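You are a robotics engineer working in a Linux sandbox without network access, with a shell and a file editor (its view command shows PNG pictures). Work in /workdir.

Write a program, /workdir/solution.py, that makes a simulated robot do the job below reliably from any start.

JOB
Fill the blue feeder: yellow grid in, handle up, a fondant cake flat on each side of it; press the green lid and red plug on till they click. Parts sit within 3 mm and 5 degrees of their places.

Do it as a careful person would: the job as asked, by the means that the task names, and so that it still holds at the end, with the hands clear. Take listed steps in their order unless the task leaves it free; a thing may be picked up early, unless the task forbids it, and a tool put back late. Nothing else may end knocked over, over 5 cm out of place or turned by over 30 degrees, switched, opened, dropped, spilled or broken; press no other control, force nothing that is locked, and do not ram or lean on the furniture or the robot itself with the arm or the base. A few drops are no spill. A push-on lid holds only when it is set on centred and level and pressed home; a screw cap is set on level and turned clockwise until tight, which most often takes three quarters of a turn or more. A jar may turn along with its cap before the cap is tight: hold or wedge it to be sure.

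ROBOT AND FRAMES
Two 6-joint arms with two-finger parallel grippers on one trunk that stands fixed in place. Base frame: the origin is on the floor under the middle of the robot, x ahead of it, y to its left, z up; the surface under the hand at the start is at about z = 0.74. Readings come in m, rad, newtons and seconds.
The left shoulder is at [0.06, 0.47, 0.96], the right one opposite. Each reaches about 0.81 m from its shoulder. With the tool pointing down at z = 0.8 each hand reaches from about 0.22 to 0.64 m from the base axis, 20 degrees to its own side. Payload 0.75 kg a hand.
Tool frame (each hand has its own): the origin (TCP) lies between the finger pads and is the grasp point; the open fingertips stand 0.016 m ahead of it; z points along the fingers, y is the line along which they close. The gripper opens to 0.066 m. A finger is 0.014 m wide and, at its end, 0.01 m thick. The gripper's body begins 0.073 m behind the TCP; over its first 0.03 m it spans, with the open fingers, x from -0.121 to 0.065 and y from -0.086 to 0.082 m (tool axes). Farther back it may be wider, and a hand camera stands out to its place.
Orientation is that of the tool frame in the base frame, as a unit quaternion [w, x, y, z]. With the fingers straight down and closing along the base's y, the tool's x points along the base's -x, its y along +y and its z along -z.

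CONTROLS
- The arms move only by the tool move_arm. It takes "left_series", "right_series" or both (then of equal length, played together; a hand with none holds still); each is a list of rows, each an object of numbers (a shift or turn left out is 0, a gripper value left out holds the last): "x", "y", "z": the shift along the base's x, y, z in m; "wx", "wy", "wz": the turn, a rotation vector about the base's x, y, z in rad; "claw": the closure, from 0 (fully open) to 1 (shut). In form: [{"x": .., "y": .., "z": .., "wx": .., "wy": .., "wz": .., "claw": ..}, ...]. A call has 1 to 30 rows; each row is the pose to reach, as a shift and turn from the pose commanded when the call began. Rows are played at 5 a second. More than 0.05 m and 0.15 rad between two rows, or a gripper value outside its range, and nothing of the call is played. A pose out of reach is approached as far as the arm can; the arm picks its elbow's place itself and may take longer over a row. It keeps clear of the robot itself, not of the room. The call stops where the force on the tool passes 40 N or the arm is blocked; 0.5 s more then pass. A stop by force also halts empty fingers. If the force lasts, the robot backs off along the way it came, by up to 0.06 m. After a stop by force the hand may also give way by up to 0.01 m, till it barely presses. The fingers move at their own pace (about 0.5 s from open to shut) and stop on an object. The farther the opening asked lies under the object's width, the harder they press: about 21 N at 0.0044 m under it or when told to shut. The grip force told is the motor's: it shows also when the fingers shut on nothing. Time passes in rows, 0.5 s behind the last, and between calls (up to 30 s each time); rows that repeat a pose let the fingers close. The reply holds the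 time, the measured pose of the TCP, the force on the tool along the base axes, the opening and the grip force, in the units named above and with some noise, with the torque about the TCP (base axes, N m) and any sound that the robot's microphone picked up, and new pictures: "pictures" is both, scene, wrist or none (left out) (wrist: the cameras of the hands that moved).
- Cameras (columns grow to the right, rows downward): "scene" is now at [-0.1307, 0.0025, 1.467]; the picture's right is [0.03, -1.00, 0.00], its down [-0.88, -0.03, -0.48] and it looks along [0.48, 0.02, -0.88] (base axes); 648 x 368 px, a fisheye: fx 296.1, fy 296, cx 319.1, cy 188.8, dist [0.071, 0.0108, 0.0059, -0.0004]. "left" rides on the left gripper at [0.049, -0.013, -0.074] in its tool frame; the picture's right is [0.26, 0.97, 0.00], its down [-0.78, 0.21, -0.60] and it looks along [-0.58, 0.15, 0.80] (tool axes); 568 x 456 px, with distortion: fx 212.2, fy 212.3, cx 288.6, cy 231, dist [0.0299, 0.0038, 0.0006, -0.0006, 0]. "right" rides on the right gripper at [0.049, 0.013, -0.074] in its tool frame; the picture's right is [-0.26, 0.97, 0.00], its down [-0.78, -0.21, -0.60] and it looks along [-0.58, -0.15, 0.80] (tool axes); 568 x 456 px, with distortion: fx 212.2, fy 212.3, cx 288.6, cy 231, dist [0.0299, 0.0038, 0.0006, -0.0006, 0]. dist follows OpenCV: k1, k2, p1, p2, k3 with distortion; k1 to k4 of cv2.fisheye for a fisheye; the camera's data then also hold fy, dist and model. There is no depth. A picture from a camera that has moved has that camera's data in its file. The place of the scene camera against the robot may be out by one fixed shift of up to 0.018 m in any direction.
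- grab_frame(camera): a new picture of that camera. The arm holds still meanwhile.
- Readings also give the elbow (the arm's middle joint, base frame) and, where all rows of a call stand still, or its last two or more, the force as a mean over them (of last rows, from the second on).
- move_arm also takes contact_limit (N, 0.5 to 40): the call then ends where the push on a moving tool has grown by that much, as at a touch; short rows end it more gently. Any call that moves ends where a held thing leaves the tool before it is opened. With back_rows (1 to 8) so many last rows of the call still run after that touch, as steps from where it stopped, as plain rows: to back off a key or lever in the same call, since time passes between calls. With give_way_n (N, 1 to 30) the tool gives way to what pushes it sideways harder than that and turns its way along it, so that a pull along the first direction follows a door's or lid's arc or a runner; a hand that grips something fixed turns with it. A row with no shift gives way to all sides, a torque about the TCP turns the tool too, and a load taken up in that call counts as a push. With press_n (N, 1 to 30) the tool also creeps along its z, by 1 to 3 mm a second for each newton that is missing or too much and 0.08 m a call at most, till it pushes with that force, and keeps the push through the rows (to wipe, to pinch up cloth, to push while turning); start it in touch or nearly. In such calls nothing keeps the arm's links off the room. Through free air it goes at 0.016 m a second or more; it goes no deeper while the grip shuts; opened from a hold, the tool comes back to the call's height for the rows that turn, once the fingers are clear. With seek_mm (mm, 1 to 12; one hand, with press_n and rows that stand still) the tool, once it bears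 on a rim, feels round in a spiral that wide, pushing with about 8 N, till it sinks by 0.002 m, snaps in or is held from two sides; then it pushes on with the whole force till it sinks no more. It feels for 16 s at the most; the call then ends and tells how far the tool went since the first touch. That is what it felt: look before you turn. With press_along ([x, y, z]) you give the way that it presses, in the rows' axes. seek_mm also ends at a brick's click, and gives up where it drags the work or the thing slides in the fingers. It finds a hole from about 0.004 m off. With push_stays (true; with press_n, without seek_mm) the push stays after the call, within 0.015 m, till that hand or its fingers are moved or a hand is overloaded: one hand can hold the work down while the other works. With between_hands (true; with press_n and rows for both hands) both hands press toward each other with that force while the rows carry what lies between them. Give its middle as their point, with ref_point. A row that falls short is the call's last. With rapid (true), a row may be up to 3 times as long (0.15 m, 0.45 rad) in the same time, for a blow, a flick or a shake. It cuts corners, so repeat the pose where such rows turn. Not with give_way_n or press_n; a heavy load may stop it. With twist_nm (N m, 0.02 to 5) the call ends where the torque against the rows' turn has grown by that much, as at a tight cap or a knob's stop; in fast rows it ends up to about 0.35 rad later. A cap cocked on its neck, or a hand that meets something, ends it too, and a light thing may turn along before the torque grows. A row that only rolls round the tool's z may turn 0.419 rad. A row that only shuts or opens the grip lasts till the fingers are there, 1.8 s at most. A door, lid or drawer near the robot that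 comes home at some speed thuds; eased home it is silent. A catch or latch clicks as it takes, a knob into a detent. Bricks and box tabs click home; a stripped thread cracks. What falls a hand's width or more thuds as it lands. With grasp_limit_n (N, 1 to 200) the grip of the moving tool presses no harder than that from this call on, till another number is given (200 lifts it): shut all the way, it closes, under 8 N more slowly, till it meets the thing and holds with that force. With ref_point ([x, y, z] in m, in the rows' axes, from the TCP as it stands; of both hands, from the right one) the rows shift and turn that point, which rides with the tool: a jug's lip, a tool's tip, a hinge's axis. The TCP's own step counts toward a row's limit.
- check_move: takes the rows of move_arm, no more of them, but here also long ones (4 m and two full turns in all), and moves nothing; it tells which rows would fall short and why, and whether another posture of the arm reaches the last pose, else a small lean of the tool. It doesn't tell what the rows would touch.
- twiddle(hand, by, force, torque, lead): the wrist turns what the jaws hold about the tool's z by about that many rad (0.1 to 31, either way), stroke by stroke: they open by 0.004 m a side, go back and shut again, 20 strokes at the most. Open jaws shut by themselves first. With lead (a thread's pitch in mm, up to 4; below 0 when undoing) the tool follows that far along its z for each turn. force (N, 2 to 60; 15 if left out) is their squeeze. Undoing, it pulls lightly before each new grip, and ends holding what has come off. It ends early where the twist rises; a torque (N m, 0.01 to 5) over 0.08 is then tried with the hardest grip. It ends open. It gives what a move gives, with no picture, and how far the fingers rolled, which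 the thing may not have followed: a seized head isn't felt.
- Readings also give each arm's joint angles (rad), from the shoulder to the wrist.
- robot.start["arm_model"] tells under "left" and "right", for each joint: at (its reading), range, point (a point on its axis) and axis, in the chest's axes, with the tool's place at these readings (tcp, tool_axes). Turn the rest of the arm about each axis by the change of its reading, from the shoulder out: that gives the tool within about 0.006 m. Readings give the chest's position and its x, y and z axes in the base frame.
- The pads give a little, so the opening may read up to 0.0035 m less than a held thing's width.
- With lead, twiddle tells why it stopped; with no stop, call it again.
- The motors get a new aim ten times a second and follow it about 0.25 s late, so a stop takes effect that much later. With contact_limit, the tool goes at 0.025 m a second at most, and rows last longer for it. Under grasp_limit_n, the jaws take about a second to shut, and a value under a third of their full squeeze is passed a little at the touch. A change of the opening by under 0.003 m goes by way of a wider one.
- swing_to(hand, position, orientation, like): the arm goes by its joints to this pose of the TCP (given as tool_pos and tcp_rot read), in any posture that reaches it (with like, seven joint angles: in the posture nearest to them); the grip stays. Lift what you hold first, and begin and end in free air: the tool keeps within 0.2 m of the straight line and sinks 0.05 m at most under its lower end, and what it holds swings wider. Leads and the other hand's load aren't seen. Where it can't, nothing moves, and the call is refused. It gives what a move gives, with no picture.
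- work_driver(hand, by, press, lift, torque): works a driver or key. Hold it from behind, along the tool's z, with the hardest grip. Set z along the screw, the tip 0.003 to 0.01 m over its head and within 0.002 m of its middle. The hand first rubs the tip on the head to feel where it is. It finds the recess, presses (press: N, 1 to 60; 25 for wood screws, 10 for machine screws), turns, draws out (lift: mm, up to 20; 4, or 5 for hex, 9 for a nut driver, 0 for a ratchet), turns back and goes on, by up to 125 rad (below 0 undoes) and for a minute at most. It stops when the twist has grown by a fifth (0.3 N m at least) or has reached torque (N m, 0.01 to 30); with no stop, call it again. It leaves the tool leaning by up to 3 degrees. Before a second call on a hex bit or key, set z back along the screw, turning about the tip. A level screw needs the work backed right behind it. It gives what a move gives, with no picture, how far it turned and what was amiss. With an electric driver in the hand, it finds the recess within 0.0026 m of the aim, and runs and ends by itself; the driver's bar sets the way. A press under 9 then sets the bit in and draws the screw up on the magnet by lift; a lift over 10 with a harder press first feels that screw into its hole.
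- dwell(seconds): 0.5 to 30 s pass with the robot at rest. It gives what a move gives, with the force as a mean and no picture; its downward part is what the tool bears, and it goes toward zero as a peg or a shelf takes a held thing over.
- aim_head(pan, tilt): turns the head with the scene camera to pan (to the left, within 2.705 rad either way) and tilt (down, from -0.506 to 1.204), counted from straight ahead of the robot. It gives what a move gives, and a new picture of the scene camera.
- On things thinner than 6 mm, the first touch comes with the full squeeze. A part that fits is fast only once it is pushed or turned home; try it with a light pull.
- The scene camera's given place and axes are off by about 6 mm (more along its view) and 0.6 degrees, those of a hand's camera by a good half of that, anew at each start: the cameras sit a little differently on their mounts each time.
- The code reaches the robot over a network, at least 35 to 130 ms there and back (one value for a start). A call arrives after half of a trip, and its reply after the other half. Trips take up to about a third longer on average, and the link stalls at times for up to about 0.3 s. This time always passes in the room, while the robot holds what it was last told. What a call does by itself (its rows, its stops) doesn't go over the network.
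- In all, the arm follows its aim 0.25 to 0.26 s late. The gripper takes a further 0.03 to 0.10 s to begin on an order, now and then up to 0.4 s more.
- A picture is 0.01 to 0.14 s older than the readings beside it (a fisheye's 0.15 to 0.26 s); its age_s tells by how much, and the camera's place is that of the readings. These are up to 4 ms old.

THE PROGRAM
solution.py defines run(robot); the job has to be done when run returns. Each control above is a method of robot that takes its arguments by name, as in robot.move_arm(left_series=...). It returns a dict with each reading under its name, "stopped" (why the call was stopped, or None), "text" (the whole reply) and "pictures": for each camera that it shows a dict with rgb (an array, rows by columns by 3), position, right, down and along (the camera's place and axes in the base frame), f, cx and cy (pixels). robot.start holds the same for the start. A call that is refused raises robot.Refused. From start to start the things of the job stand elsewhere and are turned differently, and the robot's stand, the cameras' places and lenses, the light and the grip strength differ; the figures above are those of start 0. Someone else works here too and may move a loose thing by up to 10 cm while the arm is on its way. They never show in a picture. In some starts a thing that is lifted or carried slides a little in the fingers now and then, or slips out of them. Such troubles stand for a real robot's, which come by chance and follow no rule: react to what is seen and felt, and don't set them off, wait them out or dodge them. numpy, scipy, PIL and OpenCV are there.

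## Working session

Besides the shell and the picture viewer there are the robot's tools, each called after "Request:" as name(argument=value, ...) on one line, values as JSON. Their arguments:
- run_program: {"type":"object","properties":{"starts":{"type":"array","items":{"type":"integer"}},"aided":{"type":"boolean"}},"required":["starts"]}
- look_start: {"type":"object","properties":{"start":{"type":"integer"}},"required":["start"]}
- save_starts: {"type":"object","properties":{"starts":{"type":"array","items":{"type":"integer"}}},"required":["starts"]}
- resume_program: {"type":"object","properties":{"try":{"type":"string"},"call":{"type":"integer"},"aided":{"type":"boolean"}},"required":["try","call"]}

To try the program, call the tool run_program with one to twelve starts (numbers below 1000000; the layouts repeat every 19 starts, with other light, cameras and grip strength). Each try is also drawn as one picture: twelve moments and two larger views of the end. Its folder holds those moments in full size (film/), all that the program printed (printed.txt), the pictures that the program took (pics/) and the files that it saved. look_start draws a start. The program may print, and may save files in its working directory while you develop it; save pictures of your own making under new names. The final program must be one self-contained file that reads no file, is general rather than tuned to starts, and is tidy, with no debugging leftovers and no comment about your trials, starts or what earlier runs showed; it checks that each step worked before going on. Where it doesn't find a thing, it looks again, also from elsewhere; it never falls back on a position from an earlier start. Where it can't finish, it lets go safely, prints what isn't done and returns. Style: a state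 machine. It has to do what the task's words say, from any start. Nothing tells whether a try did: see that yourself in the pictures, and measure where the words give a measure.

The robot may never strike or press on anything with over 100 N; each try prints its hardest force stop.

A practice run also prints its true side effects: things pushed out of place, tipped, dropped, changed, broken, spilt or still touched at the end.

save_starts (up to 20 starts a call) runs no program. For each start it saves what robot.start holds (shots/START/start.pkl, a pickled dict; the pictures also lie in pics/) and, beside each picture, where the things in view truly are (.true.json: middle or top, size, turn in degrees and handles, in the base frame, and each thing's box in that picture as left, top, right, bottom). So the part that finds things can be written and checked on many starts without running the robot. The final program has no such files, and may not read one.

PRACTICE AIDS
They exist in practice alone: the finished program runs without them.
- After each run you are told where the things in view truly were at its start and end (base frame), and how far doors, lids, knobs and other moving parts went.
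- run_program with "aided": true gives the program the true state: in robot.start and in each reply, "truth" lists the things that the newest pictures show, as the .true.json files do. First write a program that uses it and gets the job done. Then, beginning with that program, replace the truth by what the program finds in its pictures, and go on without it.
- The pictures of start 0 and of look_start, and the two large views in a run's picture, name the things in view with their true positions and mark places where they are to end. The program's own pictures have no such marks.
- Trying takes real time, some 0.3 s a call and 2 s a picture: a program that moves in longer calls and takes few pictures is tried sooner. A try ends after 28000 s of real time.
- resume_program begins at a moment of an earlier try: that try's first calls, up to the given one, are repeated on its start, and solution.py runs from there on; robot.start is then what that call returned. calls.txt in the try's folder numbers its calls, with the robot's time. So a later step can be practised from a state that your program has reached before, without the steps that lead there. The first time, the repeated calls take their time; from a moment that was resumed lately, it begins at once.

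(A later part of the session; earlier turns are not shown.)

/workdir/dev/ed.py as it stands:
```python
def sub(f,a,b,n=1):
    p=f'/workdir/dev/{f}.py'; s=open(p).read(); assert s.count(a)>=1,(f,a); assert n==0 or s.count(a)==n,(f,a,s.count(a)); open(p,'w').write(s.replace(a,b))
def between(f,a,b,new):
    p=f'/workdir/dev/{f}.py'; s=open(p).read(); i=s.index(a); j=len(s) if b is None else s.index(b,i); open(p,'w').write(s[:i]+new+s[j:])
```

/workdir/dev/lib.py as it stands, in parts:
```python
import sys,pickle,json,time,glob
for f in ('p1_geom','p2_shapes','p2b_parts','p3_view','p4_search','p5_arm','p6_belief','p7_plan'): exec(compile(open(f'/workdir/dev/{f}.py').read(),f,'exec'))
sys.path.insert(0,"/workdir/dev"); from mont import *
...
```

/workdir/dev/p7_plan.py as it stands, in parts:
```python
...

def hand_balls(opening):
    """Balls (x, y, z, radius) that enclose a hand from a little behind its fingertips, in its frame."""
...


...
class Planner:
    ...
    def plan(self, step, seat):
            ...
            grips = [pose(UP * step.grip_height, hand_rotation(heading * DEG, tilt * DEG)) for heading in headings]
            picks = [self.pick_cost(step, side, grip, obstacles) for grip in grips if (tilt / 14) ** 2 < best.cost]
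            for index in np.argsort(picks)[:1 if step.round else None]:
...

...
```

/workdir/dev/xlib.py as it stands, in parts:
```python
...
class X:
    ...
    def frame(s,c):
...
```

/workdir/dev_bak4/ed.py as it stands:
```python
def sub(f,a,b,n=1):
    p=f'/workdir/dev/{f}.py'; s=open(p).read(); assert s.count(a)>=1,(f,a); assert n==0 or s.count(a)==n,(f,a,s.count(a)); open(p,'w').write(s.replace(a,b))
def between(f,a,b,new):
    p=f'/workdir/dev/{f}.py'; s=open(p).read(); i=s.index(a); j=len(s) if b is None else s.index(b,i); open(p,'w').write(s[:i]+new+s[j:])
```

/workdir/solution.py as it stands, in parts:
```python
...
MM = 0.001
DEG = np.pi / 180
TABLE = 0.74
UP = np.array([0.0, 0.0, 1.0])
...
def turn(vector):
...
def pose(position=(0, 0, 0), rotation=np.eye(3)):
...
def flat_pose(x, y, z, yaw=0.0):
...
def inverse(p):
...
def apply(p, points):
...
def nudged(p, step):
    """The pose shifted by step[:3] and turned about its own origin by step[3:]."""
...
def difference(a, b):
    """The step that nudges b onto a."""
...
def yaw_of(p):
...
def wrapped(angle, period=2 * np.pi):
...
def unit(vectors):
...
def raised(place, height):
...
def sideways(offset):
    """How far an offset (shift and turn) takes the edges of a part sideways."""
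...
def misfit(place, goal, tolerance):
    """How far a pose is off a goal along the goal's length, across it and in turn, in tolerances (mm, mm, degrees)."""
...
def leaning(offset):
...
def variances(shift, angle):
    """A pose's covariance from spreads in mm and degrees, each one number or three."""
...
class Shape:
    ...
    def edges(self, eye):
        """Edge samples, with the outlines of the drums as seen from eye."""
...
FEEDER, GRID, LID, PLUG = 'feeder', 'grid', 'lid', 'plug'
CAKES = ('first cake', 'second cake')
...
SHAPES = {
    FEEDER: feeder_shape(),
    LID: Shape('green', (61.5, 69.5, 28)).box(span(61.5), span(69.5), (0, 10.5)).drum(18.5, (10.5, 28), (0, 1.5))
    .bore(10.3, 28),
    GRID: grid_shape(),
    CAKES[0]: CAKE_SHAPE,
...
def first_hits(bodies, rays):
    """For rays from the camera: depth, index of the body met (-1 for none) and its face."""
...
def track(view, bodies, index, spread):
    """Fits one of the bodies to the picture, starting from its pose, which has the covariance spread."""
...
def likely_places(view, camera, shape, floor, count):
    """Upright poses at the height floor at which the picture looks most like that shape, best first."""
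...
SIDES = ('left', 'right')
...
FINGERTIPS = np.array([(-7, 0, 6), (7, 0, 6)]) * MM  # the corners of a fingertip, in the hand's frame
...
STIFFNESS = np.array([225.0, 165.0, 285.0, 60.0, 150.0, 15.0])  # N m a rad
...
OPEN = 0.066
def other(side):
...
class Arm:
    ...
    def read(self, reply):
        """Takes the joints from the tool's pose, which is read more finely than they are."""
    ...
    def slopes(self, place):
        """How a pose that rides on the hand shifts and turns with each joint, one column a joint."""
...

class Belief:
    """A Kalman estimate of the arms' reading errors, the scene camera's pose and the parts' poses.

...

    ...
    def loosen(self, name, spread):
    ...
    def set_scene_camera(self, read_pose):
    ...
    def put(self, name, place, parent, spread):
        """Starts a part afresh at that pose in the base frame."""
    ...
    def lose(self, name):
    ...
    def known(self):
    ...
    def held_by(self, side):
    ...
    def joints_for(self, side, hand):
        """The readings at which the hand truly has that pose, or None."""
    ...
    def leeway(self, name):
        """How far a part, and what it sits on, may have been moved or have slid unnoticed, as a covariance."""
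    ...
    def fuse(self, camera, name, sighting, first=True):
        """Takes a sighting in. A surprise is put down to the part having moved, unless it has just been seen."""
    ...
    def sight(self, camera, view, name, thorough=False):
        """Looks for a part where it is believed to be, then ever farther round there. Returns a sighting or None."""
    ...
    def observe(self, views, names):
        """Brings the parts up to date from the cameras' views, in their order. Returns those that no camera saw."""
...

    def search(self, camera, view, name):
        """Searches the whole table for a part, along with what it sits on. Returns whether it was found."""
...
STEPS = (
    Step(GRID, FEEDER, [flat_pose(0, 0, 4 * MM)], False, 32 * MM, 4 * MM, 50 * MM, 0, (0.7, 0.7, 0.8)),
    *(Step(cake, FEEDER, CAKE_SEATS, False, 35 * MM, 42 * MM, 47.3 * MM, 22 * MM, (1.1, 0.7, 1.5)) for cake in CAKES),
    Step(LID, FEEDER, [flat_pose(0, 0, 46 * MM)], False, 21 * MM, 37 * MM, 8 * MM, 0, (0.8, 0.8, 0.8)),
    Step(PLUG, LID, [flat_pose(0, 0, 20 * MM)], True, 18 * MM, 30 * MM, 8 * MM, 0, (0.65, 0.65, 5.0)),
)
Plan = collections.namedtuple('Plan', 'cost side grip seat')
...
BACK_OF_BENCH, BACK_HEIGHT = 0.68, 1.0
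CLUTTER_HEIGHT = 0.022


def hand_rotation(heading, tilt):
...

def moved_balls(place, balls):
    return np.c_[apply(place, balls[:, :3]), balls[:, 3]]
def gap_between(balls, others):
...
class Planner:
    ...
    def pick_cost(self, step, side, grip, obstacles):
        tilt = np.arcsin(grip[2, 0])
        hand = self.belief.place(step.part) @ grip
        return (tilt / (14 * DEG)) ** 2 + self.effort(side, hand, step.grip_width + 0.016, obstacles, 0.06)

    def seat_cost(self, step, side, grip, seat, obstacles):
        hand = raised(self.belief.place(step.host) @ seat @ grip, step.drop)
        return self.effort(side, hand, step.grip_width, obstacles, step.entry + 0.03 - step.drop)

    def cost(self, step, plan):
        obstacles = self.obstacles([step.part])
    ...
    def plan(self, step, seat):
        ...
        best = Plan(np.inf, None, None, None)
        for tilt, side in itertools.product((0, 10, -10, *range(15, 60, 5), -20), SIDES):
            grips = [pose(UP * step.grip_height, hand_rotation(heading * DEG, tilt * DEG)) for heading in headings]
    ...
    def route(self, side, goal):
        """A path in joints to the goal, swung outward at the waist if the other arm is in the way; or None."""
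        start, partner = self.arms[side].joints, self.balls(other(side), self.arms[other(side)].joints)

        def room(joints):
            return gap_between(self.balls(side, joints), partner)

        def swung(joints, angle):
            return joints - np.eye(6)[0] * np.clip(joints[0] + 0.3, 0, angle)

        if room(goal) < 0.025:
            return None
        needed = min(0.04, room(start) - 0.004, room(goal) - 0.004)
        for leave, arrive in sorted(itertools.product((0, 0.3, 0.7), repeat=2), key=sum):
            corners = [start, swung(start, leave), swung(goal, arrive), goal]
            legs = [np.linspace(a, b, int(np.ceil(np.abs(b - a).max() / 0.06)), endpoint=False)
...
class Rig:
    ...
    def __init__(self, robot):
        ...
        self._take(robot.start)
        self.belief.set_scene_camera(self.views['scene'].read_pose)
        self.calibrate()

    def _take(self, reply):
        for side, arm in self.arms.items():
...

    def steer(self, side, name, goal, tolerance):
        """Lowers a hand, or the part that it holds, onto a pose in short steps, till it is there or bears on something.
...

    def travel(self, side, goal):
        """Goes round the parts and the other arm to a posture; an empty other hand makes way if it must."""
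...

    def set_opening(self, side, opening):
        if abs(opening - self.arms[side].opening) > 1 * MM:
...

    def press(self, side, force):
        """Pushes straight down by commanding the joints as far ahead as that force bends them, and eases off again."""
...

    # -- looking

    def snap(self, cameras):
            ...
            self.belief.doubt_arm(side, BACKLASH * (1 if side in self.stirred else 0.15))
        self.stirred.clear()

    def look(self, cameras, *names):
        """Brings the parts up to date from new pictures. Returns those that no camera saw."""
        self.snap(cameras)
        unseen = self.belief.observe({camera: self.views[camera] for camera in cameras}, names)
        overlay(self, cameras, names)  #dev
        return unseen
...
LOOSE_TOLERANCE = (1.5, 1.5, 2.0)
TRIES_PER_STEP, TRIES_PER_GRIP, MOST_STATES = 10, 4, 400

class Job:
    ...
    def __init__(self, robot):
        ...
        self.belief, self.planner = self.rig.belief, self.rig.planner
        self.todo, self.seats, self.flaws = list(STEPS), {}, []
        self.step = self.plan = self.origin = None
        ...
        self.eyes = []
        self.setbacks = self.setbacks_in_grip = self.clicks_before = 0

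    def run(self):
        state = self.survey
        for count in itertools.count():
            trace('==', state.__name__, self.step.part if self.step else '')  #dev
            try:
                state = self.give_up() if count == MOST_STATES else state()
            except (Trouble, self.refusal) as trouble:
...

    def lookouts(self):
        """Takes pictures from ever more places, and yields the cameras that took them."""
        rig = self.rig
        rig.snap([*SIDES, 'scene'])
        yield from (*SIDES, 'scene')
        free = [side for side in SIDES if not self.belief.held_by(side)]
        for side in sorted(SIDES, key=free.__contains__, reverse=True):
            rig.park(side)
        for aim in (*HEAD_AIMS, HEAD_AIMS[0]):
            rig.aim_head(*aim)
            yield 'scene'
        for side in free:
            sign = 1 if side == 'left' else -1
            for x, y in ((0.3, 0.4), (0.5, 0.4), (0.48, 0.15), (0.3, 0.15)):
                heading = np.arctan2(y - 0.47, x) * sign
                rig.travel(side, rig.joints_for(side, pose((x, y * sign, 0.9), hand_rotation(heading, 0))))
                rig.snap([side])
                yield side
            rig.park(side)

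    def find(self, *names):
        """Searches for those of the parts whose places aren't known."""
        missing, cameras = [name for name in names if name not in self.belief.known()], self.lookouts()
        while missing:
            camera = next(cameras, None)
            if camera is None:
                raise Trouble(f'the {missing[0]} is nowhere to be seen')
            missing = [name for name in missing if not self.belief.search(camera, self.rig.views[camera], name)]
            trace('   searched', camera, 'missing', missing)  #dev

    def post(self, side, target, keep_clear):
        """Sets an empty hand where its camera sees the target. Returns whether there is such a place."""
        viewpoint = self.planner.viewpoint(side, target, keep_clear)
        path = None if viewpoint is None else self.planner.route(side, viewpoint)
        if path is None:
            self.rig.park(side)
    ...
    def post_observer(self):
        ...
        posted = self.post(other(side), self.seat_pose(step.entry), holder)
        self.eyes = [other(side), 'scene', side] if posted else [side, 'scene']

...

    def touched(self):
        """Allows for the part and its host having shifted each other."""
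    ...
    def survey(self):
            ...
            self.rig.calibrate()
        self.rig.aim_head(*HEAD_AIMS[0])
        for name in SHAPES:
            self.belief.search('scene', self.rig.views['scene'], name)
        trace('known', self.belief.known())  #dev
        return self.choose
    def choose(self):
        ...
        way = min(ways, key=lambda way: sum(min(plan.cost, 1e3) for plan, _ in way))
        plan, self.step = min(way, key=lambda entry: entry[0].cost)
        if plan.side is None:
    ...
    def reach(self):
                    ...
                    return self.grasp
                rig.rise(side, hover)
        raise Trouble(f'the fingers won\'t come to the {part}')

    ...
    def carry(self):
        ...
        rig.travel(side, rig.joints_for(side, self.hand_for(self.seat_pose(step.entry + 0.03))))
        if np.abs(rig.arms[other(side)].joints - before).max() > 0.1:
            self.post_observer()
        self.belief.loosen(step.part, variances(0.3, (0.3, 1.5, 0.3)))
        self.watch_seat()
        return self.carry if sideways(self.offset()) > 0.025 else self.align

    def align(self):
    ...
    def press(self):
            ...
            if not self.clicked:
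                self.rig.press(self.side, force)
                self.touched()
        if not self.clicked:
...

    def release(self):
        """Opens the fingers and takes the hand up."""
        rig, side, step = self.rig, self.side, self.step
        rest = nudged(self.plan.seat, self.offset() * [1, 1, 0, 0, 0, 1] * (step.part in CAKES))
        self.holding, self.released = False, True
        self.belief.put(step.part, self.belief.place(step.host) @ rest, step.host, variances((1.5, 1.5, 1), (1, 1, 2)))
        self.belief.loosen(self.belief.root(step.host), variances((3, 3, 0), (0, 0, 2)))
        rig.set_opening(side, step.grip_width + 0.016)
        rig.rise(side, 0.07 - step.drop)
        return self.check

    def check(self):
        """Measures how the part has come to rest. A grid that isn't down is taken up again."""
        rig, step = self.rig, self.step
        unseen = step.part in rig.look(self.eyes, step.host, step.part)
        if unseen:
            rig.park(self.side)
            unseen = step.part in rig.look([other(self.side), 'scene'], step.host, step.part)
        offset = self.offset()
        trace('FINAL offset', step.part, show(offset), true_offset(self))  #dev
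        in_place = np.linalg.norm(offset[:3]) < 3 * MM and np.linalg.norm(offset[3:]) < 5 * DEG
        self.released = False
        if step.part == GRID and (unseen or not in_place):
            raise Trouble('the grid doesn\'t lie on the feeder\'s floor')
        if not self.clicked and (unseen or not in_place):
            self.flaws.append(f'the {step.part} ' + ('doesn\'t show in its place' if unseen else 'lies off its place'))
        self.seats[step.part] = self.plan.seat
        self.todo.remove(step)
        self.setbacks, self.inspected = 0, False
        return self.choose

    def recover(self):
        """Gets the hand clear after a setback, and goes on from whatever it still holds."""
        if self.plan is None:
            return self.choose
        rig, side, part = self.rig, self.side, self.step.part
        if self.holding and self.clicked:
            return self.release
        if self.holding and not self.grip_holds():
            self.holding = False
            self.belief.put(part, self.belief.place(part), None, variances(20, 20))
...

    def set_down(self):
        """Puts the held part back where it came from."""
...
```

View /workdir/start0/pics/000_scene.png

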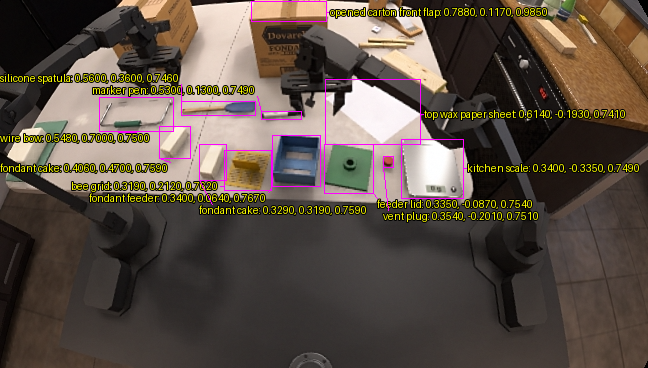

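```bash
cd /workdir && cat > /tmp/e3.py <<'EOF'
exec(open('/workdir/dev/ed.py').read())
# ---- belief
between('p6_belief', "    def search(self", None, '''    def _saved(self):
        return dict(self.values), dict(self.parents), set(self.lost), self.cov.copy()

    def _restore(self, saved):
        self.values, self.parents, self.lost, self.cov = (item.copy() for item in saved)

    def _is_twin(self, name, place):
        """Whether another part of the same shape is known to lie there."""
        return any(np.linalg.norm((self.place(twin) - place)[:3, 3]) < 0.03
                   for twin in self.known() if twin != name and SHAPES[twin] is SHAPES[name])

    def heights(self, points, without):
        """The height of what lies under each of the points: the table, or a part other than that one."""
        eye = np.r_[points[:, :2].mean(0), 100.0]
        bodies = [(SHAPES[name], pose(-eye) @ self.place(name))
                  for name in self.known() if name != without and self.parents[name] not in SIDES]
        return np.maximum(eye[2] - first_hits(bodies, unit(points - eye))[0], TABLE)

    def search(self, camera, view, name):
        """Searches the whole table for an upright part, along with what it sits on. Returns whether it was found."""
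        shape, root, found, before = SHAPES[name], self.root(name), [], self._saved()
        old_yaw = yaw_of(self.place(root)) if root in self.parents else 0
        seat = np.eye(4) if root == name else inverse(self.place(root)) @ self.place(name)
        yaws = {'blue': range(0, 180, 30), 'cream': (0,), 'red': (0,)}.get(shape.colour, (0, 90))
        spread = variances((8, 8, 0.1), (0.1, 0.1, 0.1 if name == PLUG else 12))

        def stand(place):
            base = place @ inverse(seat)
            yaw = old_yaw + wrapped(yaw_of(base) - old_yaw, np.pi)
            self.put(root, flat_pose(*base[:2, 3], TABLE, yaw), None, spread)

        for place in likely_places(view, self.camera(camera), shape, TABLE + seat[2, 3], 4 if name in CAKES else 2):
            if not self._is_twin(name, place):
                for yaw in yaws:
                    stand(place @ flat_pose(0, 0, 0, yaw * DEG))
                    found.append(self.sight(camera, view, name))
            if any(found) and name not in CAKES:
                break
        if not any(found):
            self._restore(before)
            return False
        stand(self.camera(camera) @ max(filter(None, found), key=lambda sighting: sighting.support).place)
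        sighting = self.sight(camera, view, name)
        if sighting:
            self.fuse(camera, name, sighting)
        return True

    def resting_poses(self, name, spots):
        """Ways in which a part might lie at these spots, let down onto whatever is there."""
        shape = SHAPES[name]
        middle, outline = pose(UP * shape.height / 2), shape.edges(np.zeros(3))[:, :3]
        for spot, lean in itertools.product(spots, LEANS[shape.colour]):
            place = flat_pose(*spot[:3, 3], yaw_of(spot)) @ middle @ pose(rotation=turn(lean)) @ inverse(middle)
            points = apply(place, outline)
            yield raised(place, (self.heights(points, name) - points[:, 2]).max())

    def search_fallen(self, views, name, spots):
        """Searches for a part that may lean, or lie on others, at these spots and wherever its colour shows."""
        shape, before, spots, guesses = SHAPES[name], self._saved(), list(spots), []
        for camera, floor in itertools.product(views, (TABLE, TABLE + SHAPES[FEEDER].height)):
            for place in likely_places(views[camera], self.camera(camera), shape, floor, 1):
                if all(np.linalg.norm((place - spot)[:2, 3]) > 0.02 for spot in spots):
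                    spots += [place, place @ flat_pose(0, 0, 0, 90 * DEG)] if name in (GRID, LID) else [place]
        places = list(self.resting_poses(name, spots))
        for camera in [camera for camera in views if camera in SIDES] or views:
            eye, others = self.camera(camera), self.bodies(camera)[1]
            for place in places:
                sighting = track(views[camera], [(shape, inverse(eye) @ place), *others], 0, variances(6, 8))
                if sighting and sighting.edges > 20 and not self._is_twin(name, eye @ sighting.place):
                    guesses.append((sighting.support, eye @ sighting.place))
        guesses.sort(key=lambda guess: -guess[0])
        best, to_beat, tried = before, 0.3, []
        for _, place in guesses:
            if len(tried) < 8 and all(np.linalg.norm(apply(place - old, np.eye(3) * 0.03)) > 0.01 for old in tried):
                tried.append(place)
                self._restore(before)
                merit = self._try_out(views, name, place)
                note('?', name + show(difference(self.place(name), pose(UP * TABLE))) + '%.2f' % merit, None, 0)  #dev
                if merit > to_beat:
                    best, to_beat = self._saved(), merit
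        self._restore(best)
        return best is not before

    def _try_out(self, views, name, place):
        """Takes a part to lie about there, flat if it is nearly so. Returns how well the views bear that out."""
        flat = place[2, 2] > np.cos(9 * DEG) and place[2, 3] < TABLE + 0.012
        if flat:
            self.put(name, flat_pose(*place[:2, 3], TABLE, yaw_of(place)), None, variances((4, 4, 0.1), (0.1, 0.1, 4)))
        else:
            self.put(name, place, None, variances(4, 4))
        merit = 0.0
        for camera, view in views.items():
            sighting = self.sight(camera, view, name)
            if sighting:
                self.fuse(camera, name, sighting, False)
                merit += sighting.support - 0.4 + 0.05 * flat
        return merit
''')
sub('p6_belief', "class Belief:", '''def leans(angles, directions):
    return [angle * DEG * turn(UP * way * DEG)[0] for angle in angles for way in range(0, 360, 360 // directions)]


LEANS = {
    'yellow': [np.zeros(3), *leans((13, 27), 4)],
    'green': [np.zeros(3), *leans((13, 27), 4)],
    'cream': [np.zeros(3), *leans((14, 28), 4), *leans((45, 90), 2)],
    'red': [np.zeros(3), *leans((30,), 4), *leans((90,), 12), *leans((180,), 1)],
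}


class Belief:''')
# ---- planner
sub('p7_plan', """        tilt = np.arcsin(grip[2, 0])
        hand = self.belief.place(step.part) @ grip
        return (tilt / (14 * DEG)) ** 2 + self.effort(side, hand, step.grip_width + 0.016, obstacles, 0.06)
""", """        hand = self.belief.place(step.part) @ grip
        cost = (np.arcsin(grip[2, 0]) / (14 * DEG)) ** 2 + (hand[2, 1] / 0.2) ** 2
        cost += self.effort(side, hand, step.grip_width + 0.016, obstacles, 0.06)
        if np.isfinite(cost):
            tips = apply(hand, finger_points(step.grip_width + 0.012))
            cost += np.inf if (self.belief.heights(tips, step.part) > tips[:, 2]).any() else 0
        return cost
""")
sub('p7_plan', "def moved_balls(", '''def finger_points(opening):
    """Points on the ends of the open fingers, in the hand's frame."""
    half = opening / MM / 2
    return np.array([(x, side * (half + y), z) for side in (-1, 1) for x in (-7, 0, 7)
                     for y, z in ((0, 6), (2, 6), (4, 6), (6, 6), (8, 6), (10, 6), (12, -2), (14, -10))]) * MM


def moved_balls(''')
sub('p7_plan', "itertools.product((0, 10, -10, *range(15, 60, 5), -20), SIDES)", "itertools.product(TILTS, SIDES)")
sub('p7_plan', "CLUTTER_HEIGHT = 0.022\n", "CLUTTER_HEIGHT = 0.022\nTILTS = sorted((0, 10, -10, *range(15, 70, 5), *range(-20, -70, -10)), key=abs)  # of a hand against the part it grips\n")
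sub('p7_plan', """        def room(joints):
            return gap_between(self.balls(side, joints), partner)

        def swung(joints, angle):
            return joints - np.eye(6)[0] * np.clip(joints[0] + 0.3, 0, angle)
""", """        def room(joints):
            return gap_between(self.balls(side, joints), partner)

        def detour(joints, kind):
            if kind == 3:
                return np.r_[joints[0], (joints[1:3] + FOLDED) / 2, joints[3:]]
            return joints - np.eye(6)[0] * np.clip(joints[0] + 0.3, 0, 0.35 * kind)
""")
sub('p7_plan', """itertools.product((0, 0.3, 0.7), repeat=2), key=sum):
            corners = [start, swung(start, leave), swung(goal, arrive), goal]""", """itertools.product(range(4), repeat=2), key=sum):
            corners = [start, detour(start, leave), detour(goal, arrive), goal]""")
sub('p7_plan', "A path in joints to the goal, swung outward at the waist if the other arm is in the way; or None.", "A path in joints to the goal, swung outward or drawn in if the other arm is in the way; or None.")
sub('p7_plan', "CLUTTER_HEIGHT = 0.022\n", "CLUTTER_HEIGHT = 0.022\nFOLDED = np.array([-0.2, 1.8])  # the shoulder and the elbow of an arm that is drawn in\n")
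# ---- rig
between('p8_rig', "    def travel(self", "    def set_opening", '''    def parking(self, side):
        sign = 1 if side == 'left' else -1
        return self.joints_for(side, pose((0.36, 0.55 * sign, 0.98), hand_rotation(-sign * 30 * DEG, 0)))

    def travel(self, side, goal):
        """Goes round the parts and the other arm to a posture; the other arm makes way if it must."""
        path = self.planner.route(side, goal)
        aside = self.planner.route(other(side), self.parking(other(side))) if path is None else None
        if aside is not None:
            self.follow(other(side), aside)
            path = self.planner.route(side, goal)
        if path is None:
            raise Trouble('the arms are in each other\\'s way')
        self.follow(side, path)

    def park(self, side):
        if np.abs(self.parking(side) - self.arms[side].joints).max() > 0.15:
            self.travel(side, self.parking(side))

''')
between('p8_rig', "    def press(self", "    # -- looking", '''    def bear_down(self, side, force):
        """Pushes straight down by commanding the joints as far ahead as that force bends them."""
        arm = self.arms[side]
        bend = -force * arm.slopes(self.belief.place(side))[2] / STIFFNESS
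        shares = *np.linspace(0, 1, 9)[1:], 1, 1, 1
        self._command(side, [arm.joints + arm.play + bend * share for share in shares], slack=np.inf)
        trace('   press', force, LOG[-1][2][side + '_contact_force'], LOG[-1][2][side + '_tool_pos'])  #dev

    def ease_off(self, side, lift=0.0):
        """Takes the push off all joints, and then turns the shoulder alone up by lift, which drags nothing along."""
        arm = self.arms[side]
        easing = np.linspace(arm.joints + arm.play, arm.joints, 7)[1:]
        lifting = [arm.joints - np.eye(6)[1] * angle for angle in np.arange(0, lift, 0.015)]
        self._command(side, [*easing, *lifting], slack=np.inf)
        arm.ways = np.zeros(6)

''')
sub('p8_rig', """    def steer(self, side, name, goal, tolerance):""", """    def steer(self, side, name, goal, tolerance):""")
# ---- job
sub('p9_job', """                self.rig.press(self.side, force)
""", """                self.rig.bear_down(self.side, force)
                self.rig.ease_off(self.side)
""")
sub('p9_job', "self.todo, self.seats, self.flaws = list(STEPS), {}, []", "self.todo, self.seats, self.flaws, self.fallen = list(STEPS), {}, [], set()")
sub('p9_job', "self.setbacks = self.setbacks_in_grip = self.clicks_before = 0", "self.setbacks = self.setbacks_in_grip = self.clicks_before = self.mends = 0")
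sub('p9_job', "            trace('==', state.__name__, self.step.part if self.step else '')  #dev\n", "            trace('==', state.__name__, self.step.part if self.step else '')  #dev\n            checkpoint(self, state)  #dev\n")
sub('p9_job', """    def run(self):
        state = self.survey
""", """    def run(self):
        state = self.survey
        state = getattr(self, getattr(self, 'resume', 'survey'))  #dev
""")
between('p9_job', "    def lookouts(self)", "    def post(self", '''    def lookouts(self):
        """Takes pictures from ever more places, and yields the views."""
        rig = self.rig
        yield rig.snap([*SIDES, 'scene'])
        free = [side for side in SIDES if not self.belief.held_by(side)]
        for side in sorted(SIDES, key=free.__contains__, reverse=True):
            rig.park(side)
        for aim in (*HEAD_AIMS, HEAD_AIMS[0]):
            yield rig.aim_head(*aim)
        for side in free:
            sign = 1 if side == 'left' else -1
            for x, y in ((0.3, 0.4), (0.5, 0.4), (0.48, 0.15), (0.3, 0.15)):
                heading = np.arctan2(y - 0.47, x) * sign
                rig.travel(side, rig.joints_for(side, pose((x, y * sign, 0.9), hand_rotation(heading, 0))))
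                yield rig.snap([side])
            rig.park(side)

    def search(self, views, name):
        if name in self.fallen:
            seat = [self.seat_pose()] if self.step.host in self.belief.known() else []
            return self.belief.search_fallen(views, name, [self.belief.place(name), *seat])
        return any(self.belief.search(camera, view, name) for camera, view in views.items())

    def find(self, *names):
        """Searches for those of the parts whose places aren't known."""
        missing, lookouts = [name for name in names if name not in self.belief.known()], self.lookouts()
        while missing:
            views = next(lookouts, None)
            if views is None:
                raise Trouble(f'the {missing[0]} is nowhere to be seen')
            missing = [name for name in missing if not self.search(views, name)]
            overlay(self.rig, list(views), names)  #dev
            trace('   searched', list(views), 'missing', missing, true_pose(self))  #dev

''')
sub('p8_rig', """        self.stirred.clear()
""", """        self.stirred.clear()
        return {camera: self.views[camera] for camera in cameras}
""")
sub('p8_rig', """        self.snap(cameras)
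        unseen = self.belief.observe({camera: self.views[camera] for camera in cameras}, names)
""", """        unseen = self.belief.observe(self.snap(cameras), names)
""")
sub('p8_rig', """        self.belief.set_scene_camera(self.views['scene'].read_pose)

    # -- moving""", """        self.belief.set_scene_camera(self.views['scene'].read_pose)
        return {'scene': self.views['scene']}

    # -- moving""")
sub('p9_job', "else [side, 'scene']", "else ['scene', side]")
sub('p9_job', """        self.rig.aim_head(*HEAD_AIMS[0])
        for name in SHAPES:
            self.belief.search('scene', self.rig.views['scene'], name)
""", """        views = self.rig.aim_head(*HEAD_AIMS[0])
        for name in SHAPES:
            self.search(views, name)
""")
sub('p9_job', "plan, self.step = min(way, key=lambda entry: entry[0].cost)", "plan, self.step = min(way, key=lambda entry: (entry[1].part not in self.fallen, entry[0].cost))")
sub('p9_job', """                rig.rise(side, hover)
        raise""", """                if miss[2] > 8 * MM:
                    self.belief.lose(part)
                    raise Trouble(f'the fingers have landed on something beside the {part}')
                rig.rise(side, hover)
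        raise""")
sub('p9_job', """        if np.abs(rig.arms[other(side)].joints - before).max() > 0.1:
            self.post_observer()
        self.belief.loosen(step.part, variances(0.3, (0.3, 1.5, 0.3)))
        self.watch_seat()
        return self.carry if sideways(self.offset()) > 0.025 else self.align
""", """        if other(side) not in self.eyes or np.abs(rig.arms[other(side)].joints - before).max() > 0.1:
            self.post_observer()
        self.belief.loosen(step.part, variances(0.3, (0.3, 1.5, 0.3)))
        self.watch_seat()
        if sideways(self.offset()) > 0.025:
            raise Trouble(f'the {step.part} hasn\\'t come above its place')
        return self.align
""")
between('p9_job', "    def release(self)", "    def set_down(self)", '''    def release(self):
        """Opens the fingers and takes the hand up."""
        self.holding = False
        self.leave_in_seat(self.offset() * (self.step.part in CAKES))
        self.rig.set_opening(self.side, self.step.grip_width + 0.016)
        self.rig.rise(self.side, 0.07 - self.step.drop)
        return self.check

    def check(self):
        """Measures how the part has come to rest."""
        rig, step = self.rig, self.step
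        unseen = step.part in rig.look(self.eyes, step.host, step.part)
        if unseen:
            rig.park(self.side)
            unseen = step.part in rig.look([other(self.side), 'scene'], step.host, step.part)
        offset = self.offset()
        trace('FINAL offset', step.part, show(offset), true_offset(self))  #dev
        self.released = False
        if not self.clicked and (unseen or abs(offset[2]) > 2.5 * MM or leaning(offset) > 4 * DEG):
            self.mark_fallen()
            raise Trouble(f'the {step.part} doesn\\'t lie flat in the feeder')
        if step.part in CAKES:
            if misfit(self.belief.place(step.part), self.seat_pose(), CAKE_TOLERANCE) > 1 + 0.15 * self.mends:
                if self.mends < MOST_MENDS:
                    return self.mend
                self.flaws.append(f'the {step.part} lies off its place')
        self.seats[step.part] = self.plan.seat
        self.todo.remove(step)
        self.setbacks, self.mends, self.inspected = 0, 0, False
        return self.choose

    def mend(self):
        """Slides a cake to its place with the fingertips, which hold its top better than the grid does its underside."""
        rig, side, part = self.rig, self.side, self.step.part
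        self.mends, self.released = self.mends + 1, True
        rotation = self.plan.grip[:3, :3]
        tips = FINGERTIPS @ rotation.T
        touch = pose(UP * SHAPES[part].height - tips[tips[:, 2].argmin()], rotation)
        rig.set_opening(side, 16 * MM)
        above = raised(self.belief.place(part) @ touch, 0.025)
        if sideways(difference(self.belief.place(side), above)) > 0.03:
            rig.travel(side, rig.joints_for(side, raised(above, 0.03)))
        rig.glide(side, above)
        self.watch(self.eyes, FEEDER)
        rig.bring(side, side, raised(self.belief.place(part) @ touch, 2 * MM), LOOSE_TOLERANCE)
        rig.bear_down(side, 6)
        in_hand = inverse(self.belief.place(side)) @ self.belief.place(part)
        rig.steer(side, side, raised(self.seat_pose() @ inverse(in_hand), 0.01), (0.6, 0.5, 1.5))
        rig.ease_off(side, 0.06)
        self.leave_in_seat(np.zeros(6))
        rig.rise(side, 0.03)
        return self.check

    def recover(self):
        """Gets the hand clear after a setback, and goes on from whatever it still holds."""
        if self.plan is None or self.step not in self.todo:
            return self.choose
        rig, side, part = self.rig, self.side, self.step.part
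        if self.holding and self.clicked:
            return self.release
        if self.holding and not self.grip_holds():
            self.holding = False
            self.mark_fallen()
        if not self.holding and rig.arms[side].opening < self.step.grip_width + 2 * MM and part not in self.fallen:
            rig.set_opening(side, self.step.grip_width + 0.012)
        underside = self.belief.place(part if self.holding else side)[2, 3]
        if underside < TABLE + 0.11:
            rig.rise(side, TABLE + 0.12 - underside)
        if not self.holding:
            return self.check if self.released else self.locate if part in self.fallen else self.choose
        self.belief.cov += self.belief.leeway(part)
        self.watch([side], part)
        return self.carry if self.setbacks_in_grip < TRIES_PER_GRIP else self.set_down

    def locate(self):
        """Finds a part that has fallen. A grid or a cake that has dropped into its place stays there."""
        step = self.step
        self.rig.set_opening(self.side, OPEN)
        if step.host in self.belief.known():
            self.rig.look(self.eyes, step.host)
        self.find(step.host, step.part)
        for seat in [] if step.part in PRESSES else self.free_seats(step):
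            offset = difference(inverse(self.belief.place(FEEDER)) @ self.belief.place(step.part), seat)
            upright = self.belief.place(step.part)[2, 2] > np.cos(8 * DEG)
            if upright and abs(offset[2]) < 8 * MM and np.linalg.norm(offset[:2]) < 0.02:
                seat = self.planner.best_turn(step, self.side, self.plan.grip, seat, self.planner.obstacles())[1]
                self.plan = self.plan._replace(seat=seat)
                spin = yaw_of(self.belief.place(step.part)) - yaw_of(self.seat_pose())
                self.leave_in_seat(np.r_[offset[:5], wrapped(spin, np.pi)])
                return self.check
        return self.choose

''')
sub('p9_job', '''    def touched(self):''', '''    def leave_in_seat(self, offset):
        """Takes the part to lie flat in its seat, shifted and turned about that far."""
        step, rest = self.step, nudged(self.plan.seat, offset * [1, 1, 0, 0, 0, 1])
        spread = variances((2.5, 2.5, 0.3), (0.3, 0.3, 2)) if step.part in CAKES else variances(1.5, (1, 1, 2))
        self.belief.put(step.part, self.belief.place(step.host) @ rest, step.host, spread)
        self.belief.loosen(self.belief.root(step.host), variances((3, 3, 0), (0, 0, 2)))
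        self.released = True

    def mark_fallen(self):
        part = self.step.part
        self.belief.put(part, self.belief.place(part), None, variances(20, 20))
        self.belief.lose(part)
        self.fallen.add(part)

    def touched(self):''')
sub('p9_job', "TRIES_PER_STEP, TRIES_PER_GRIP, MOST_STATES = 10, 4, 400", "CAKE_TOLERANCE = (2.0, 1.4, 3.5)\nTRIES_PER_STEP, TRIES_PER_GRIP, MOST_MENDS, MOST_STATES = 10, 4, 4, 400")
EOF
python3 /tmp/e3.py && cat > dev/hooks.py <<'EOF'

# ------------------------------------------------------------------ development hooks
import pickle, traceback, os, json
LOG, LINES, NOTES, JOB, DROPS = [], [], [], [], {}
TN = {'fondant feeder': FEEDER, 'bee grid': GRID, 'feeder lid': LID, 'vent plug': PLUG, 'fondant cake': 'cake'}
def show(d): return '[' + ' '.join('%.1f' % v for v in np.r_[d[:3] / MM, d[3:] / DEG]) + ']'
def trace(*a):
    LINES.append(f'{len(LOG) - 1:3d} ' + ' '.join(map(str, a)))
def frozen(job):
    j = {k: v for k, v in vars(job).items() if k not in ('rig', 'refusal', 'belief', 'planner', 'todo', 'step', 'plan', 'resume', 'state_name')}
    return pickle.dumps(dict(job=j, todo=[s.part for s in job.todo], step=job.step and job.step.part, plan=job.plan and tuple(job.plan),
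        rig={k: getattr(job.rig, k) for k in ('whites', 'calibrated', 'stirred', 'clicks')},
        belief={k: v for k, v in vars(job.belief).items() if k not in ('arms', 'last')},
        arms={s: (a.play, a.ways) for s, a in job.rig.arms.items()}))
def thaw(job, data):
    d, by = pickle.loads(data), {s.part: s for s in STEPS}
    vars(job).update(d['job']); vars(job.rig).update(d['rig']); vars(job.belief).update(d['belief'])
    job.todo, job.step, job.plan = [by[p] for p in d['todo']], by.get(d['step']), d['plan'] and Plan(*d['plan'])
    for s, a in job.rig.arms.items(): a.play, a.ways = d['arms'][s]
def checkpoint(job, state):
    JOB[:] = [job]; job.state_name = state.__name__
    LOG[-1][3].setdefault('states', []).append((state.__name__, frozen(job)))
def note(camera, name, s, surprise):
    NOTES.append(name if camera == '?' else f'{camera[0]}{camera[-1]*(camera[-1]==chr(33))}:{name[:4]} ' + (f'{s.support:.2f}/{s.edges}/{surprise:.0f}' if s else '-'))
def overlay(rig, cameras, names):
    trace('   see', '  '.join(NOTES)); NOTES.clear()
    b = rig.belief
    LOG[-1][3].update(bodies={c: [(n, p) for n, (_, p) in zip(*b.bodies(c))] for c in cameras},
                      places={n: b.place(n) for n in [*b.known(), *SIDES]}, names=names,
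                      belief=pickle.dumps((b.values, b.parents, b.mounts, b.cov)), lost=set(b.lost))
def true_pose(job):
    T = LOG[-1][2].get('truth')
    if not T or not job.step: return ''
    p = job.belief.place(job.step.part); c = apply(p, UP * SHAPES[job.step.part].height / 2)
    return 'EST %s tilt %.0f TRUE %s' % (np.round(c * 1e3), np.arccos(min(1, p[2, 2])) / DEG, sorted({(*(round(v * 1e3) for v in t['centre']), t.get('tilt')) for t in T if TN.get(t['name'], '-') in job.step.part}))
def true_offset(job):
    T = LOG[-1][2].get('truth')
    if not T: return ''
    hosts = [t for t in T if TN.get(t['name']) == job.step.host]
    parts = [t for t in T if TN.get(t['name'], '-') in job.step.part]
    if not hosts or not parts: return ''
    h, mine = hosts[0], job.belief.place(job.step.host)
    yaw = yaw_of(mine) + wrapped(h['yaw'] * DEG - yaw_of(mine), np.pi) if job.step.host == FEEDER else yaw_of(mine)
    offs = [turn(-UP * yaw) @ (np.array(p['centre']) - h['centre']) - job.plan.seat[:3, 3] * [1, 1, 0] for p in parts]
    k = int(np.argmin([np.hypot(*o[:2]) for o in offs]))
    return 'TRUE %.1f %.1f z%.0f yaw%.0f feeder %s' % (*offs[k][:2] / MM, parts[k]['centre'][2] * 1e3, wrapped(parts[k]['yaw'] * DEG - yaw, np.pi) / DEG, [round(c * 1e3) for c in h['centre']])
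class Recorder:
    def __init__(s, robot):
        s._r, s.start, s.Refused = robot, robot.start, robot.Refused
        s.rng = np.random.default_rng(int(abs(robot.start['left_contact_force'][0] * 977 + robot.start['right_joint angles'][0] * 1e4)) + CONFIG.get('seed', 0))
    def drop(s, kw):
        """test aid: opens the fingers part of the way through a move"""
        job = JOB[0] if JOB else None
        if not (job and job.holding and CONFIG.get('drops')): return None
        part, key = job.step.part, job.side + '_series'
        if part not in DROPS: DROPS[part] = list(CONFIG['drops'].get(part.split()[-1], []))
        rows = kw.get(key)
        if not DROPS[part] or not rows or 'wx' not in rows[-1]: return None
        when = DROPS[part][0]
        if when == 'any': when = DROPS[part][0] = s.rng.choice(['late', 'late', 'travel', 'over', 'near'])
        if job.state_name != ('carry' if when in ('late', 'travel') else 'align' if when == 'over' else 'lower' + '_cake' * (part in CAKES)): return None
        DROPS[part].pop(0)
        cut = int(len(rows) * s.rng.uniform(*{'late': (0.7, 1.0), 'travel': (0.1, 0.7)}.get(when, (0, 0)))) + 1
        claw = float(1 - (job.step.grip_width + 0.008) / OPEN)
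        rows = [dict(r) for r in rows[:cut]]; rows[-1]['claw'] = claw
        rows += [dict(rows[-1])] * 2
        trace('   DROP', part, when, cut, len(kw[key]))
        s._r.move_arm(**{key: rows[-30:]}); LOG.append(('move_arm', {key: rows}, LOG[-1][2], {}))
        return {key: [{'claw': 1.0}, {'claw': 1.0}]}
    def __getattr__(s, name):
        def call(**kw):
            if LOG[-1][2]['t'] > CONFIG.get('cap', 1500): raise RuntimeError('dev time cap')
            dropped = name == 'move_arm' and s.drop(kw)
            rep = getattr(s._r, name)(**(dropped or kw))
            if dropped: rep = dict(rep, stopped='dropped for the test'); s.resync = True
            LOG.append((name, kw, rep, {}))
            extra = [l for l in rep['text'].split('\n') if not l.startswith(('left', 'right', 'chest', 'head', 't:', 'stops so far'))]
            if extra: trace('   TEXT', ' | '.join(extra)[:300])
            return rep
        return call
def run(robot):
    rec = Recorder(robot)
    try:
        if 'resume' in CONFIG:
            folder, call = CONFIG['resume'][:2]
            old = pickle.load(open(f'/workdir/runs/{folder}/log.pkl', 'rb'))
            LOG.extend([old[0]] + [(n, k, {**r, 'pictures': {}}, {}) for n, k, r, _ in old[1:call]] + [('resume', {}, robot.start, {})])
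            rec.start = old[0][2]
            job = Job(rec)
            for a in job.rig.arms.values(): a.read(robot.start)
            job.resume, data = [st for st in old[call][3]['states'] if st[0] == CONFIG['resume'][2]][0]
            thaw(job, data); del old
            exec(CONFIG.get('patch', ''))
        else:
            LOG.append(('start', {}, robot.start, {}))
            job = Job(rec)
        job.run()
    except Exception:
        trace(traceback.format_exc()); print(traceback.format_exc()[-600:])
    finally:
        open('trace.txt', 'w').write('\n'.join(LINES) + '\n')
        pickle.dump(LOG, open('log.pkl', 'wb'))
        print('t', LOG[-1][2]['t'], '; '.join(l.split('FINAL offset')[1] for l in LINES if 'FINAL' in l))
EOF
cat > dev/build.py <<'EOF'
import sys,re
parts=('p1_geom','p2_shapes','p2b_parts','p3_view','p4_search','p5_arm','p6_belief','p7_plan','p8_rig','p9_job')
src='\n'.join(open(f'/workdir/dev/{f}.py').read() for f in parts)
if 'final' in sys.argv: src=''.join(l for l in src.splitlines(True) if not l.rstrip().endswith('#dev'))
else: src+=open('/workdir/dev/hooks.py').read()+'CONFIG = '+(sys.argv[1] if len(sys.argv)>1 else '{}')+'\n'
compile(src,'solution','exec')
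open('/workdir/solution.py','w').write(src); print(len(src.splitlines()),'lines')
EOF
time python3 dev/t7.py 2>&1 | tail -25
```

```text
real	0m1.174s
user	0m0.991s
sys	0m0.110s
```

```bash
cd /workdir && cat dev/t7.py; time python3 dev/t7.py 0 2 3 5 8 10 15 18 2>&1 | tail -45
```

```text
exec(open('/workdir/dev/lib.py').read())
def setup(i):
    s=pickle.load(open(f'shots/{i}/start.pkl','rb'))
    arms={h:Arm(h,s) for h in SIDES}; B=Belief(arms)
    T={(t['name'],tuple(t['centre'])):t for c in('scene','left','right') for t in json.load(open(f'shots/{i}/pics/000_{c}.true.json'))['things'] if t['name'] in TN}
    cakes=list(CAKES)
    for t in T.values():
        n=TN[t['name']]; n=cakes.pop(0) if n=='cake' else n
        B.put(n,flat_pose(*t['centre'][:2],TABLE,t['yaw']*DEG),None,variances(1,1))
    return B,Planner(B)
if __name__=='__main__':
  for i in map(int,sys.argv[1:]):
    B,P=setup(i); out=f'{i}: '; t0=time.time(); taken=[]
    for st in STEPS:
        seats=[s for s in st.seats if not any(np.allclose(s[:3,3],t) for t in taken)]
        p=min((P.plan(st,s) for s in seats),key=lambda p:p.cost)
        if p.side is None: out+=f'| {st.part[:4]} NONE '; B.put(st.part,B.place(st.host)@seats[0],st.host,variances(1,1)); taken.append(seats[0][:3,3]); continue
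        taken.append(p.seat[:3,3])
        hand=B.place(st.host)@p.seat@p.grip
        others=np.vstack([P.balls(p.side,B.joints_for(p.side,raised(hand,u))) for u in (st.drop,st.entry+.03)])
        o=SIDES[p.side=='left']; tg=raised(B.place(st.host)@p.seat,st.entry)
        q=P.viewpoint(o,tg,others)
        if q is None: v='NOVIEW'
        else:
            d=(B.hand_at(o,q)@B.mounts[o])[:3,3]-tg[:3,3]; v=f'v{np.linalg.norm(d):.2f}/{np.arcsin(unit(d)[2])/DEG:.0f}/{np.arctan2(d[1],d[0])/DEG:.0f}'
        out+=f'| {st.part[:4]} {p.side[0]} c{p.cost:.0f} t{np.arcsin(p.grip[2,0])/DEG:.0f} {v} '
        B.put(st.part,B.place(st.host)@p.seat,st.host,variances(1,1))
    print(out,'%.1fs'%(time.time()-t0))
0: | grid l c4 t0 v0.26/32/-150 | firs l c0 t0 v0.26/32/-150 | seco l c0 t0 v0.26/32/-150 | lid r c2 t-15 v0.26/32/105 | plug r c2 t-15 v0.26/32/105  2.5s
2: | grid l c18 t30 v0.22/42/-135 | firs l c4 t20 v0.22/42/-135 | seco l c14 t40 v0.22/42/-135 | lid r c5 t-25 v0.26/42/120 | plug r c5 t-30 v0.26/42/120  2.3s
3: | grid l c17 t30 v0.22/42/-60 | firs l c5 t30 v0.22/42/-45 | seco l c10 t40 v0.22/42/-45 | lid r c0 t0 v0.26/32/150 | plug r c0 t0 v0.26/32/105  2.4s
5: | grid l c11 t20 v0.22/42/-135 | firs l c2 t20 v0.22/42/-135 | seco l c11 t30 v0.22/42/-135 | lid r c3 t20 v0.22/42/90 | plug r c3 t-25 v0.26/32/75  3.7s
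8: | grid l c11 t20 v0.22/42/-135 | firs l c15 t-20 v0.26/32/-150 | seco l c18 t-30 v0.26/32/-165 | lid r c11 t40 v0.22/42/105 | plug r c10 t-35 v0.26/42/90  3.7s
10: | grid l c4 t0 v0.26/32/-150 | firs l c0 t0 v0.26/32/-150 | seco l c1 t0 v0.26/32/-150 | lid r c1 t10 v0.22/32/60 | plug r c1 t-10 v0.26/32/-180  3.4s
15: | grid r c14 t20 v0.22/42/120 | firs l c4 t20 v0.22/42/-60 | seco l c21 t-50 v0.22/32/-60 | lid r c0 t0 v0.26/32/135 | plug r c0 t0 v0.26/32/165  3.3s
18: | grid l c15 t20 v0.22/42/-135 | firs l c3 t20 v0.22/42/-135 | seco l c13 t40 v0.22/42/-135 | lid r c13 t-40 v0.22/32/120 | plug r c9 t-35 v0.26/42/90  4.7s
real	0m27.021s
user	0m26.648s
sys	0m0.133s
```

```bash
cd /workdir && cat > /tmp/e4.py <<'EOF'
exec(open('/workdir/dev/ed.py').read())
sub('p7_plan', """        hand = self.belief.place(step.part) @ grip
        cost = (np.arcsin(grip[2, 0]) / (14 * DEG)) ** 2 + (hand[2, 1] / 0.2) ** 2
""", """        hand = self.belief.place(step.part) @ grip
        cost = tilt_cost(-np.arcsin(grip[2, 0]) / DEG) + (hand[2, 1] / 0.2) ** 2
""")
sub('p7_plan', "if (tilt / 14) ** 2 < best.cost]", "if tilt_cost(tilt) < best.cost]")
sub('p7_plan', "def hand_balls(", '''def tilt_cost(degrees):
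    """Leaning backward brings the long side of the gripper down, so that is the last resort."""
    return (degrees / 14) ** 2 + 40 * (degrees < -25)


def hand_balls(''')
sub('p7_plan', "TILTS = sorted((0, 10, -10, *range(15, 70, 5), *range(-20, -70, -10)), key=abs)  # of a hand against the part it grips", "TILTS = (0, 10, -10, *range(15, 70, 5), *range(-20, -70, -10))  # of a hand against the part that it grips")
EOF
python3 /tmp/e4.py; python3 dev/t7.py 0 2 3 5 8 10 15 18 2>&1 | tail -45; python3 dev/build.py "{'drops':{'grid':['late'],'cake':['late'],'lid':['late'],'plug':['over']}}"
```

```text
0: | grid l c4 t0 v0.26/32/-150 | firs l c0 t0 v0.26/32/-150 | seco l c0 t0 v0.26/32/-150 | lid r c2 t-15 v0.26/32/105 | plug r c2 t-15 v0.26/32/105  3.7s
2: | grid l c19 t-30 v0.26/42/-150 | firs l c4 t20 v0.22/42/-135 | seco l c15 t-40 v0.26/42/-135 | lid r c5 t-25 v0.26/42/120 | plug r c5 t-30 v0.26/42/120  3.6s
3: | grid l c18 t-30 v0.26/32/-45 | firs l c5 t-30 v0.26/32/-60 | seco l c11 t-40 v0.26/42/-135 | lid r c0 t0 v0.26/32/150 | plug r c0 t0 v0.26/32/105  3.1s
5: | grid l c11 t20 v0.22/42/-135 | firs l c2 t20 v0.22/42/-135 | seco l c11 t-35 v0.26/42/-135 | lid r c3 t20 v0.22/42/90 | plug r c3 t-25 v0.26/32/75  4.2s
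8: | grid l c11 t20 v0.22/42/-135 | firs l c15 t-20 v0.26/32/-150 | seco l c18 t-30 v0.26/32/-165 | lid r c11 t-40 v0.22/32/105 | plug r c10 t-35 v0.26/42/90  4.9s
10: | grid l c4 t0 v0.26/32/-150 | firs l c0 t0 v0.26/32/-150 | seco l c1 t0 v0.26/32/-150 | lid r c1 t10 v0.22/32/60 | plug r c1 t-10 v0.26/32/-180  3.8s
15: | grid r c14 t20 v0.22/42/120 | firs l c4 t20 v0.22/42/-60 | seco l c21 t-50 v0.22/32/-60 | lid r c0 t0 v0.26/32/135 | plug r c0 t0 v0.26/32/165  3.0s
18: | grid l c15 t20 v0.22/42/-135 | firs l c3 t20 v0.22/42/-135 | seco l c14 t-40 v0.26/42/-135 | lid r c13 t-40 v0.22/32/120 | plug r c9 t-35 v0.26/42/90  4.0s
1910 lines
```

Request:
run_program(starts=[38], aided=true)

```text
start 38: the program ran to its end; ended at 622 s after 282 calls; force stops 0; side effects: none; picture: runs/020_start38/film.png
truly, at the start (base frame, m): fondant feeder middle [0.339, 0.064, 0.767], turned -94.0 degrees; bee grid middle [0.319, 0.212, 0.762], turned -97.0 degrees; fondant cake middle [0.406, 0.47, 0.759], turned 162.0 degrees; fondant cake middle [0.329, 0.319, 0.759], turned 171.0 degrees; feeder lid middle [0.335, -0.087, 0.754], turned -100.0 degrees; vent plug middle [0.354, -0.201, 0.751], turned 70.0 degrees; silicone spatula middle [0.56, 0.36, 0.746], turned -86.0 degrees; marker pen middle [0.53, 0.13, 0.749], turned -82.0 degrees; kitchen scale middle [0.34, -0.335, 0.749], turned -90.0 degrees; top wax paper sheet middle [0.614, -0.193, 0.741]; middle wax paper sheet middle [0.613, -0.195, 0.741]; bottom wax paper sheet middle [0.612, -0.197, 0.74]
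truly, at the end (base frame, m): fondant feeder middle [0.339, 0.057, 0.767], turned -97.0 degrees; feeder lid middle [0.339, 0.057, 0.8], turned -97.0 degrees; vent plug middle [0.339, 0.057, 0.817], turned -137.0 degrees; kitchen scale tare button middle [0.264, -0.39, 0.759], slid to -0.0 (shut 0.0, open 0.002); kitchen scale middle [0.34, -0.335, 0.749], turned -90.0 degrees; wire bow middle [0.548, 0.7, 0.75], turned -90.0 degrees; silicone spatula middle [0.56, 0.36, 0.746], turned -86.0 degrees
truly, parts that move: kitchen scale tare button slides from 0 (shut) to 2 (open) mm: -0 at the start, -0 to -0 on the way, -0 at the end; opened carton front flap turns from 0 (shut) to 150 (open) degrees: -0 at the start, -0 to -0 on the way, -0 at the end; opened carton left flap turns from 0 (shut) to 150 (open) degrees: -0 at the start, -0 to -0 on the way, -0 at the end
carry: dropped for the test
carry: dropped for the test
carry: dropped for the test
carry: dropped for the test
align: dropped for the test
The feeder is filled and shut.
t 621.7  grid [1.1 -0.4 0.8 -0.0 0.6 -0.1] TRUE 1.0 0.1 z767 yaw0 feeder [339, 64, 767];  first cake [-2.8 -0.8 -0.1 -0.0 0.0 0.2] TRUE -4.4 1.7 z766 yaw-0 feeder [340, 56, 767];  first cake [-0.1 1.1 -0.0 -0.0 0.0 0.5] TRUE -1.6 3.1 z766 yaw1 feeder [340, 56, 767];  second cake [1.5 -0.1 0.0 0.0 -0.0 -0.1] TRUE 1.1 0.9 z766 yaw0 feeder [340, 56, 767];  lid [-0.2 0.1 -0.1 -0.2 -0.0 -0.1] TRUE 0.0 0.0 z800 yaw0 feeder [340, 55, 767];  plug [-0.1 0.3 -1.2 -0.2 0.0 -0.0] TRUE 0.0 0.0 z817 yaw-40 feeder [339, 57, 800]
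```

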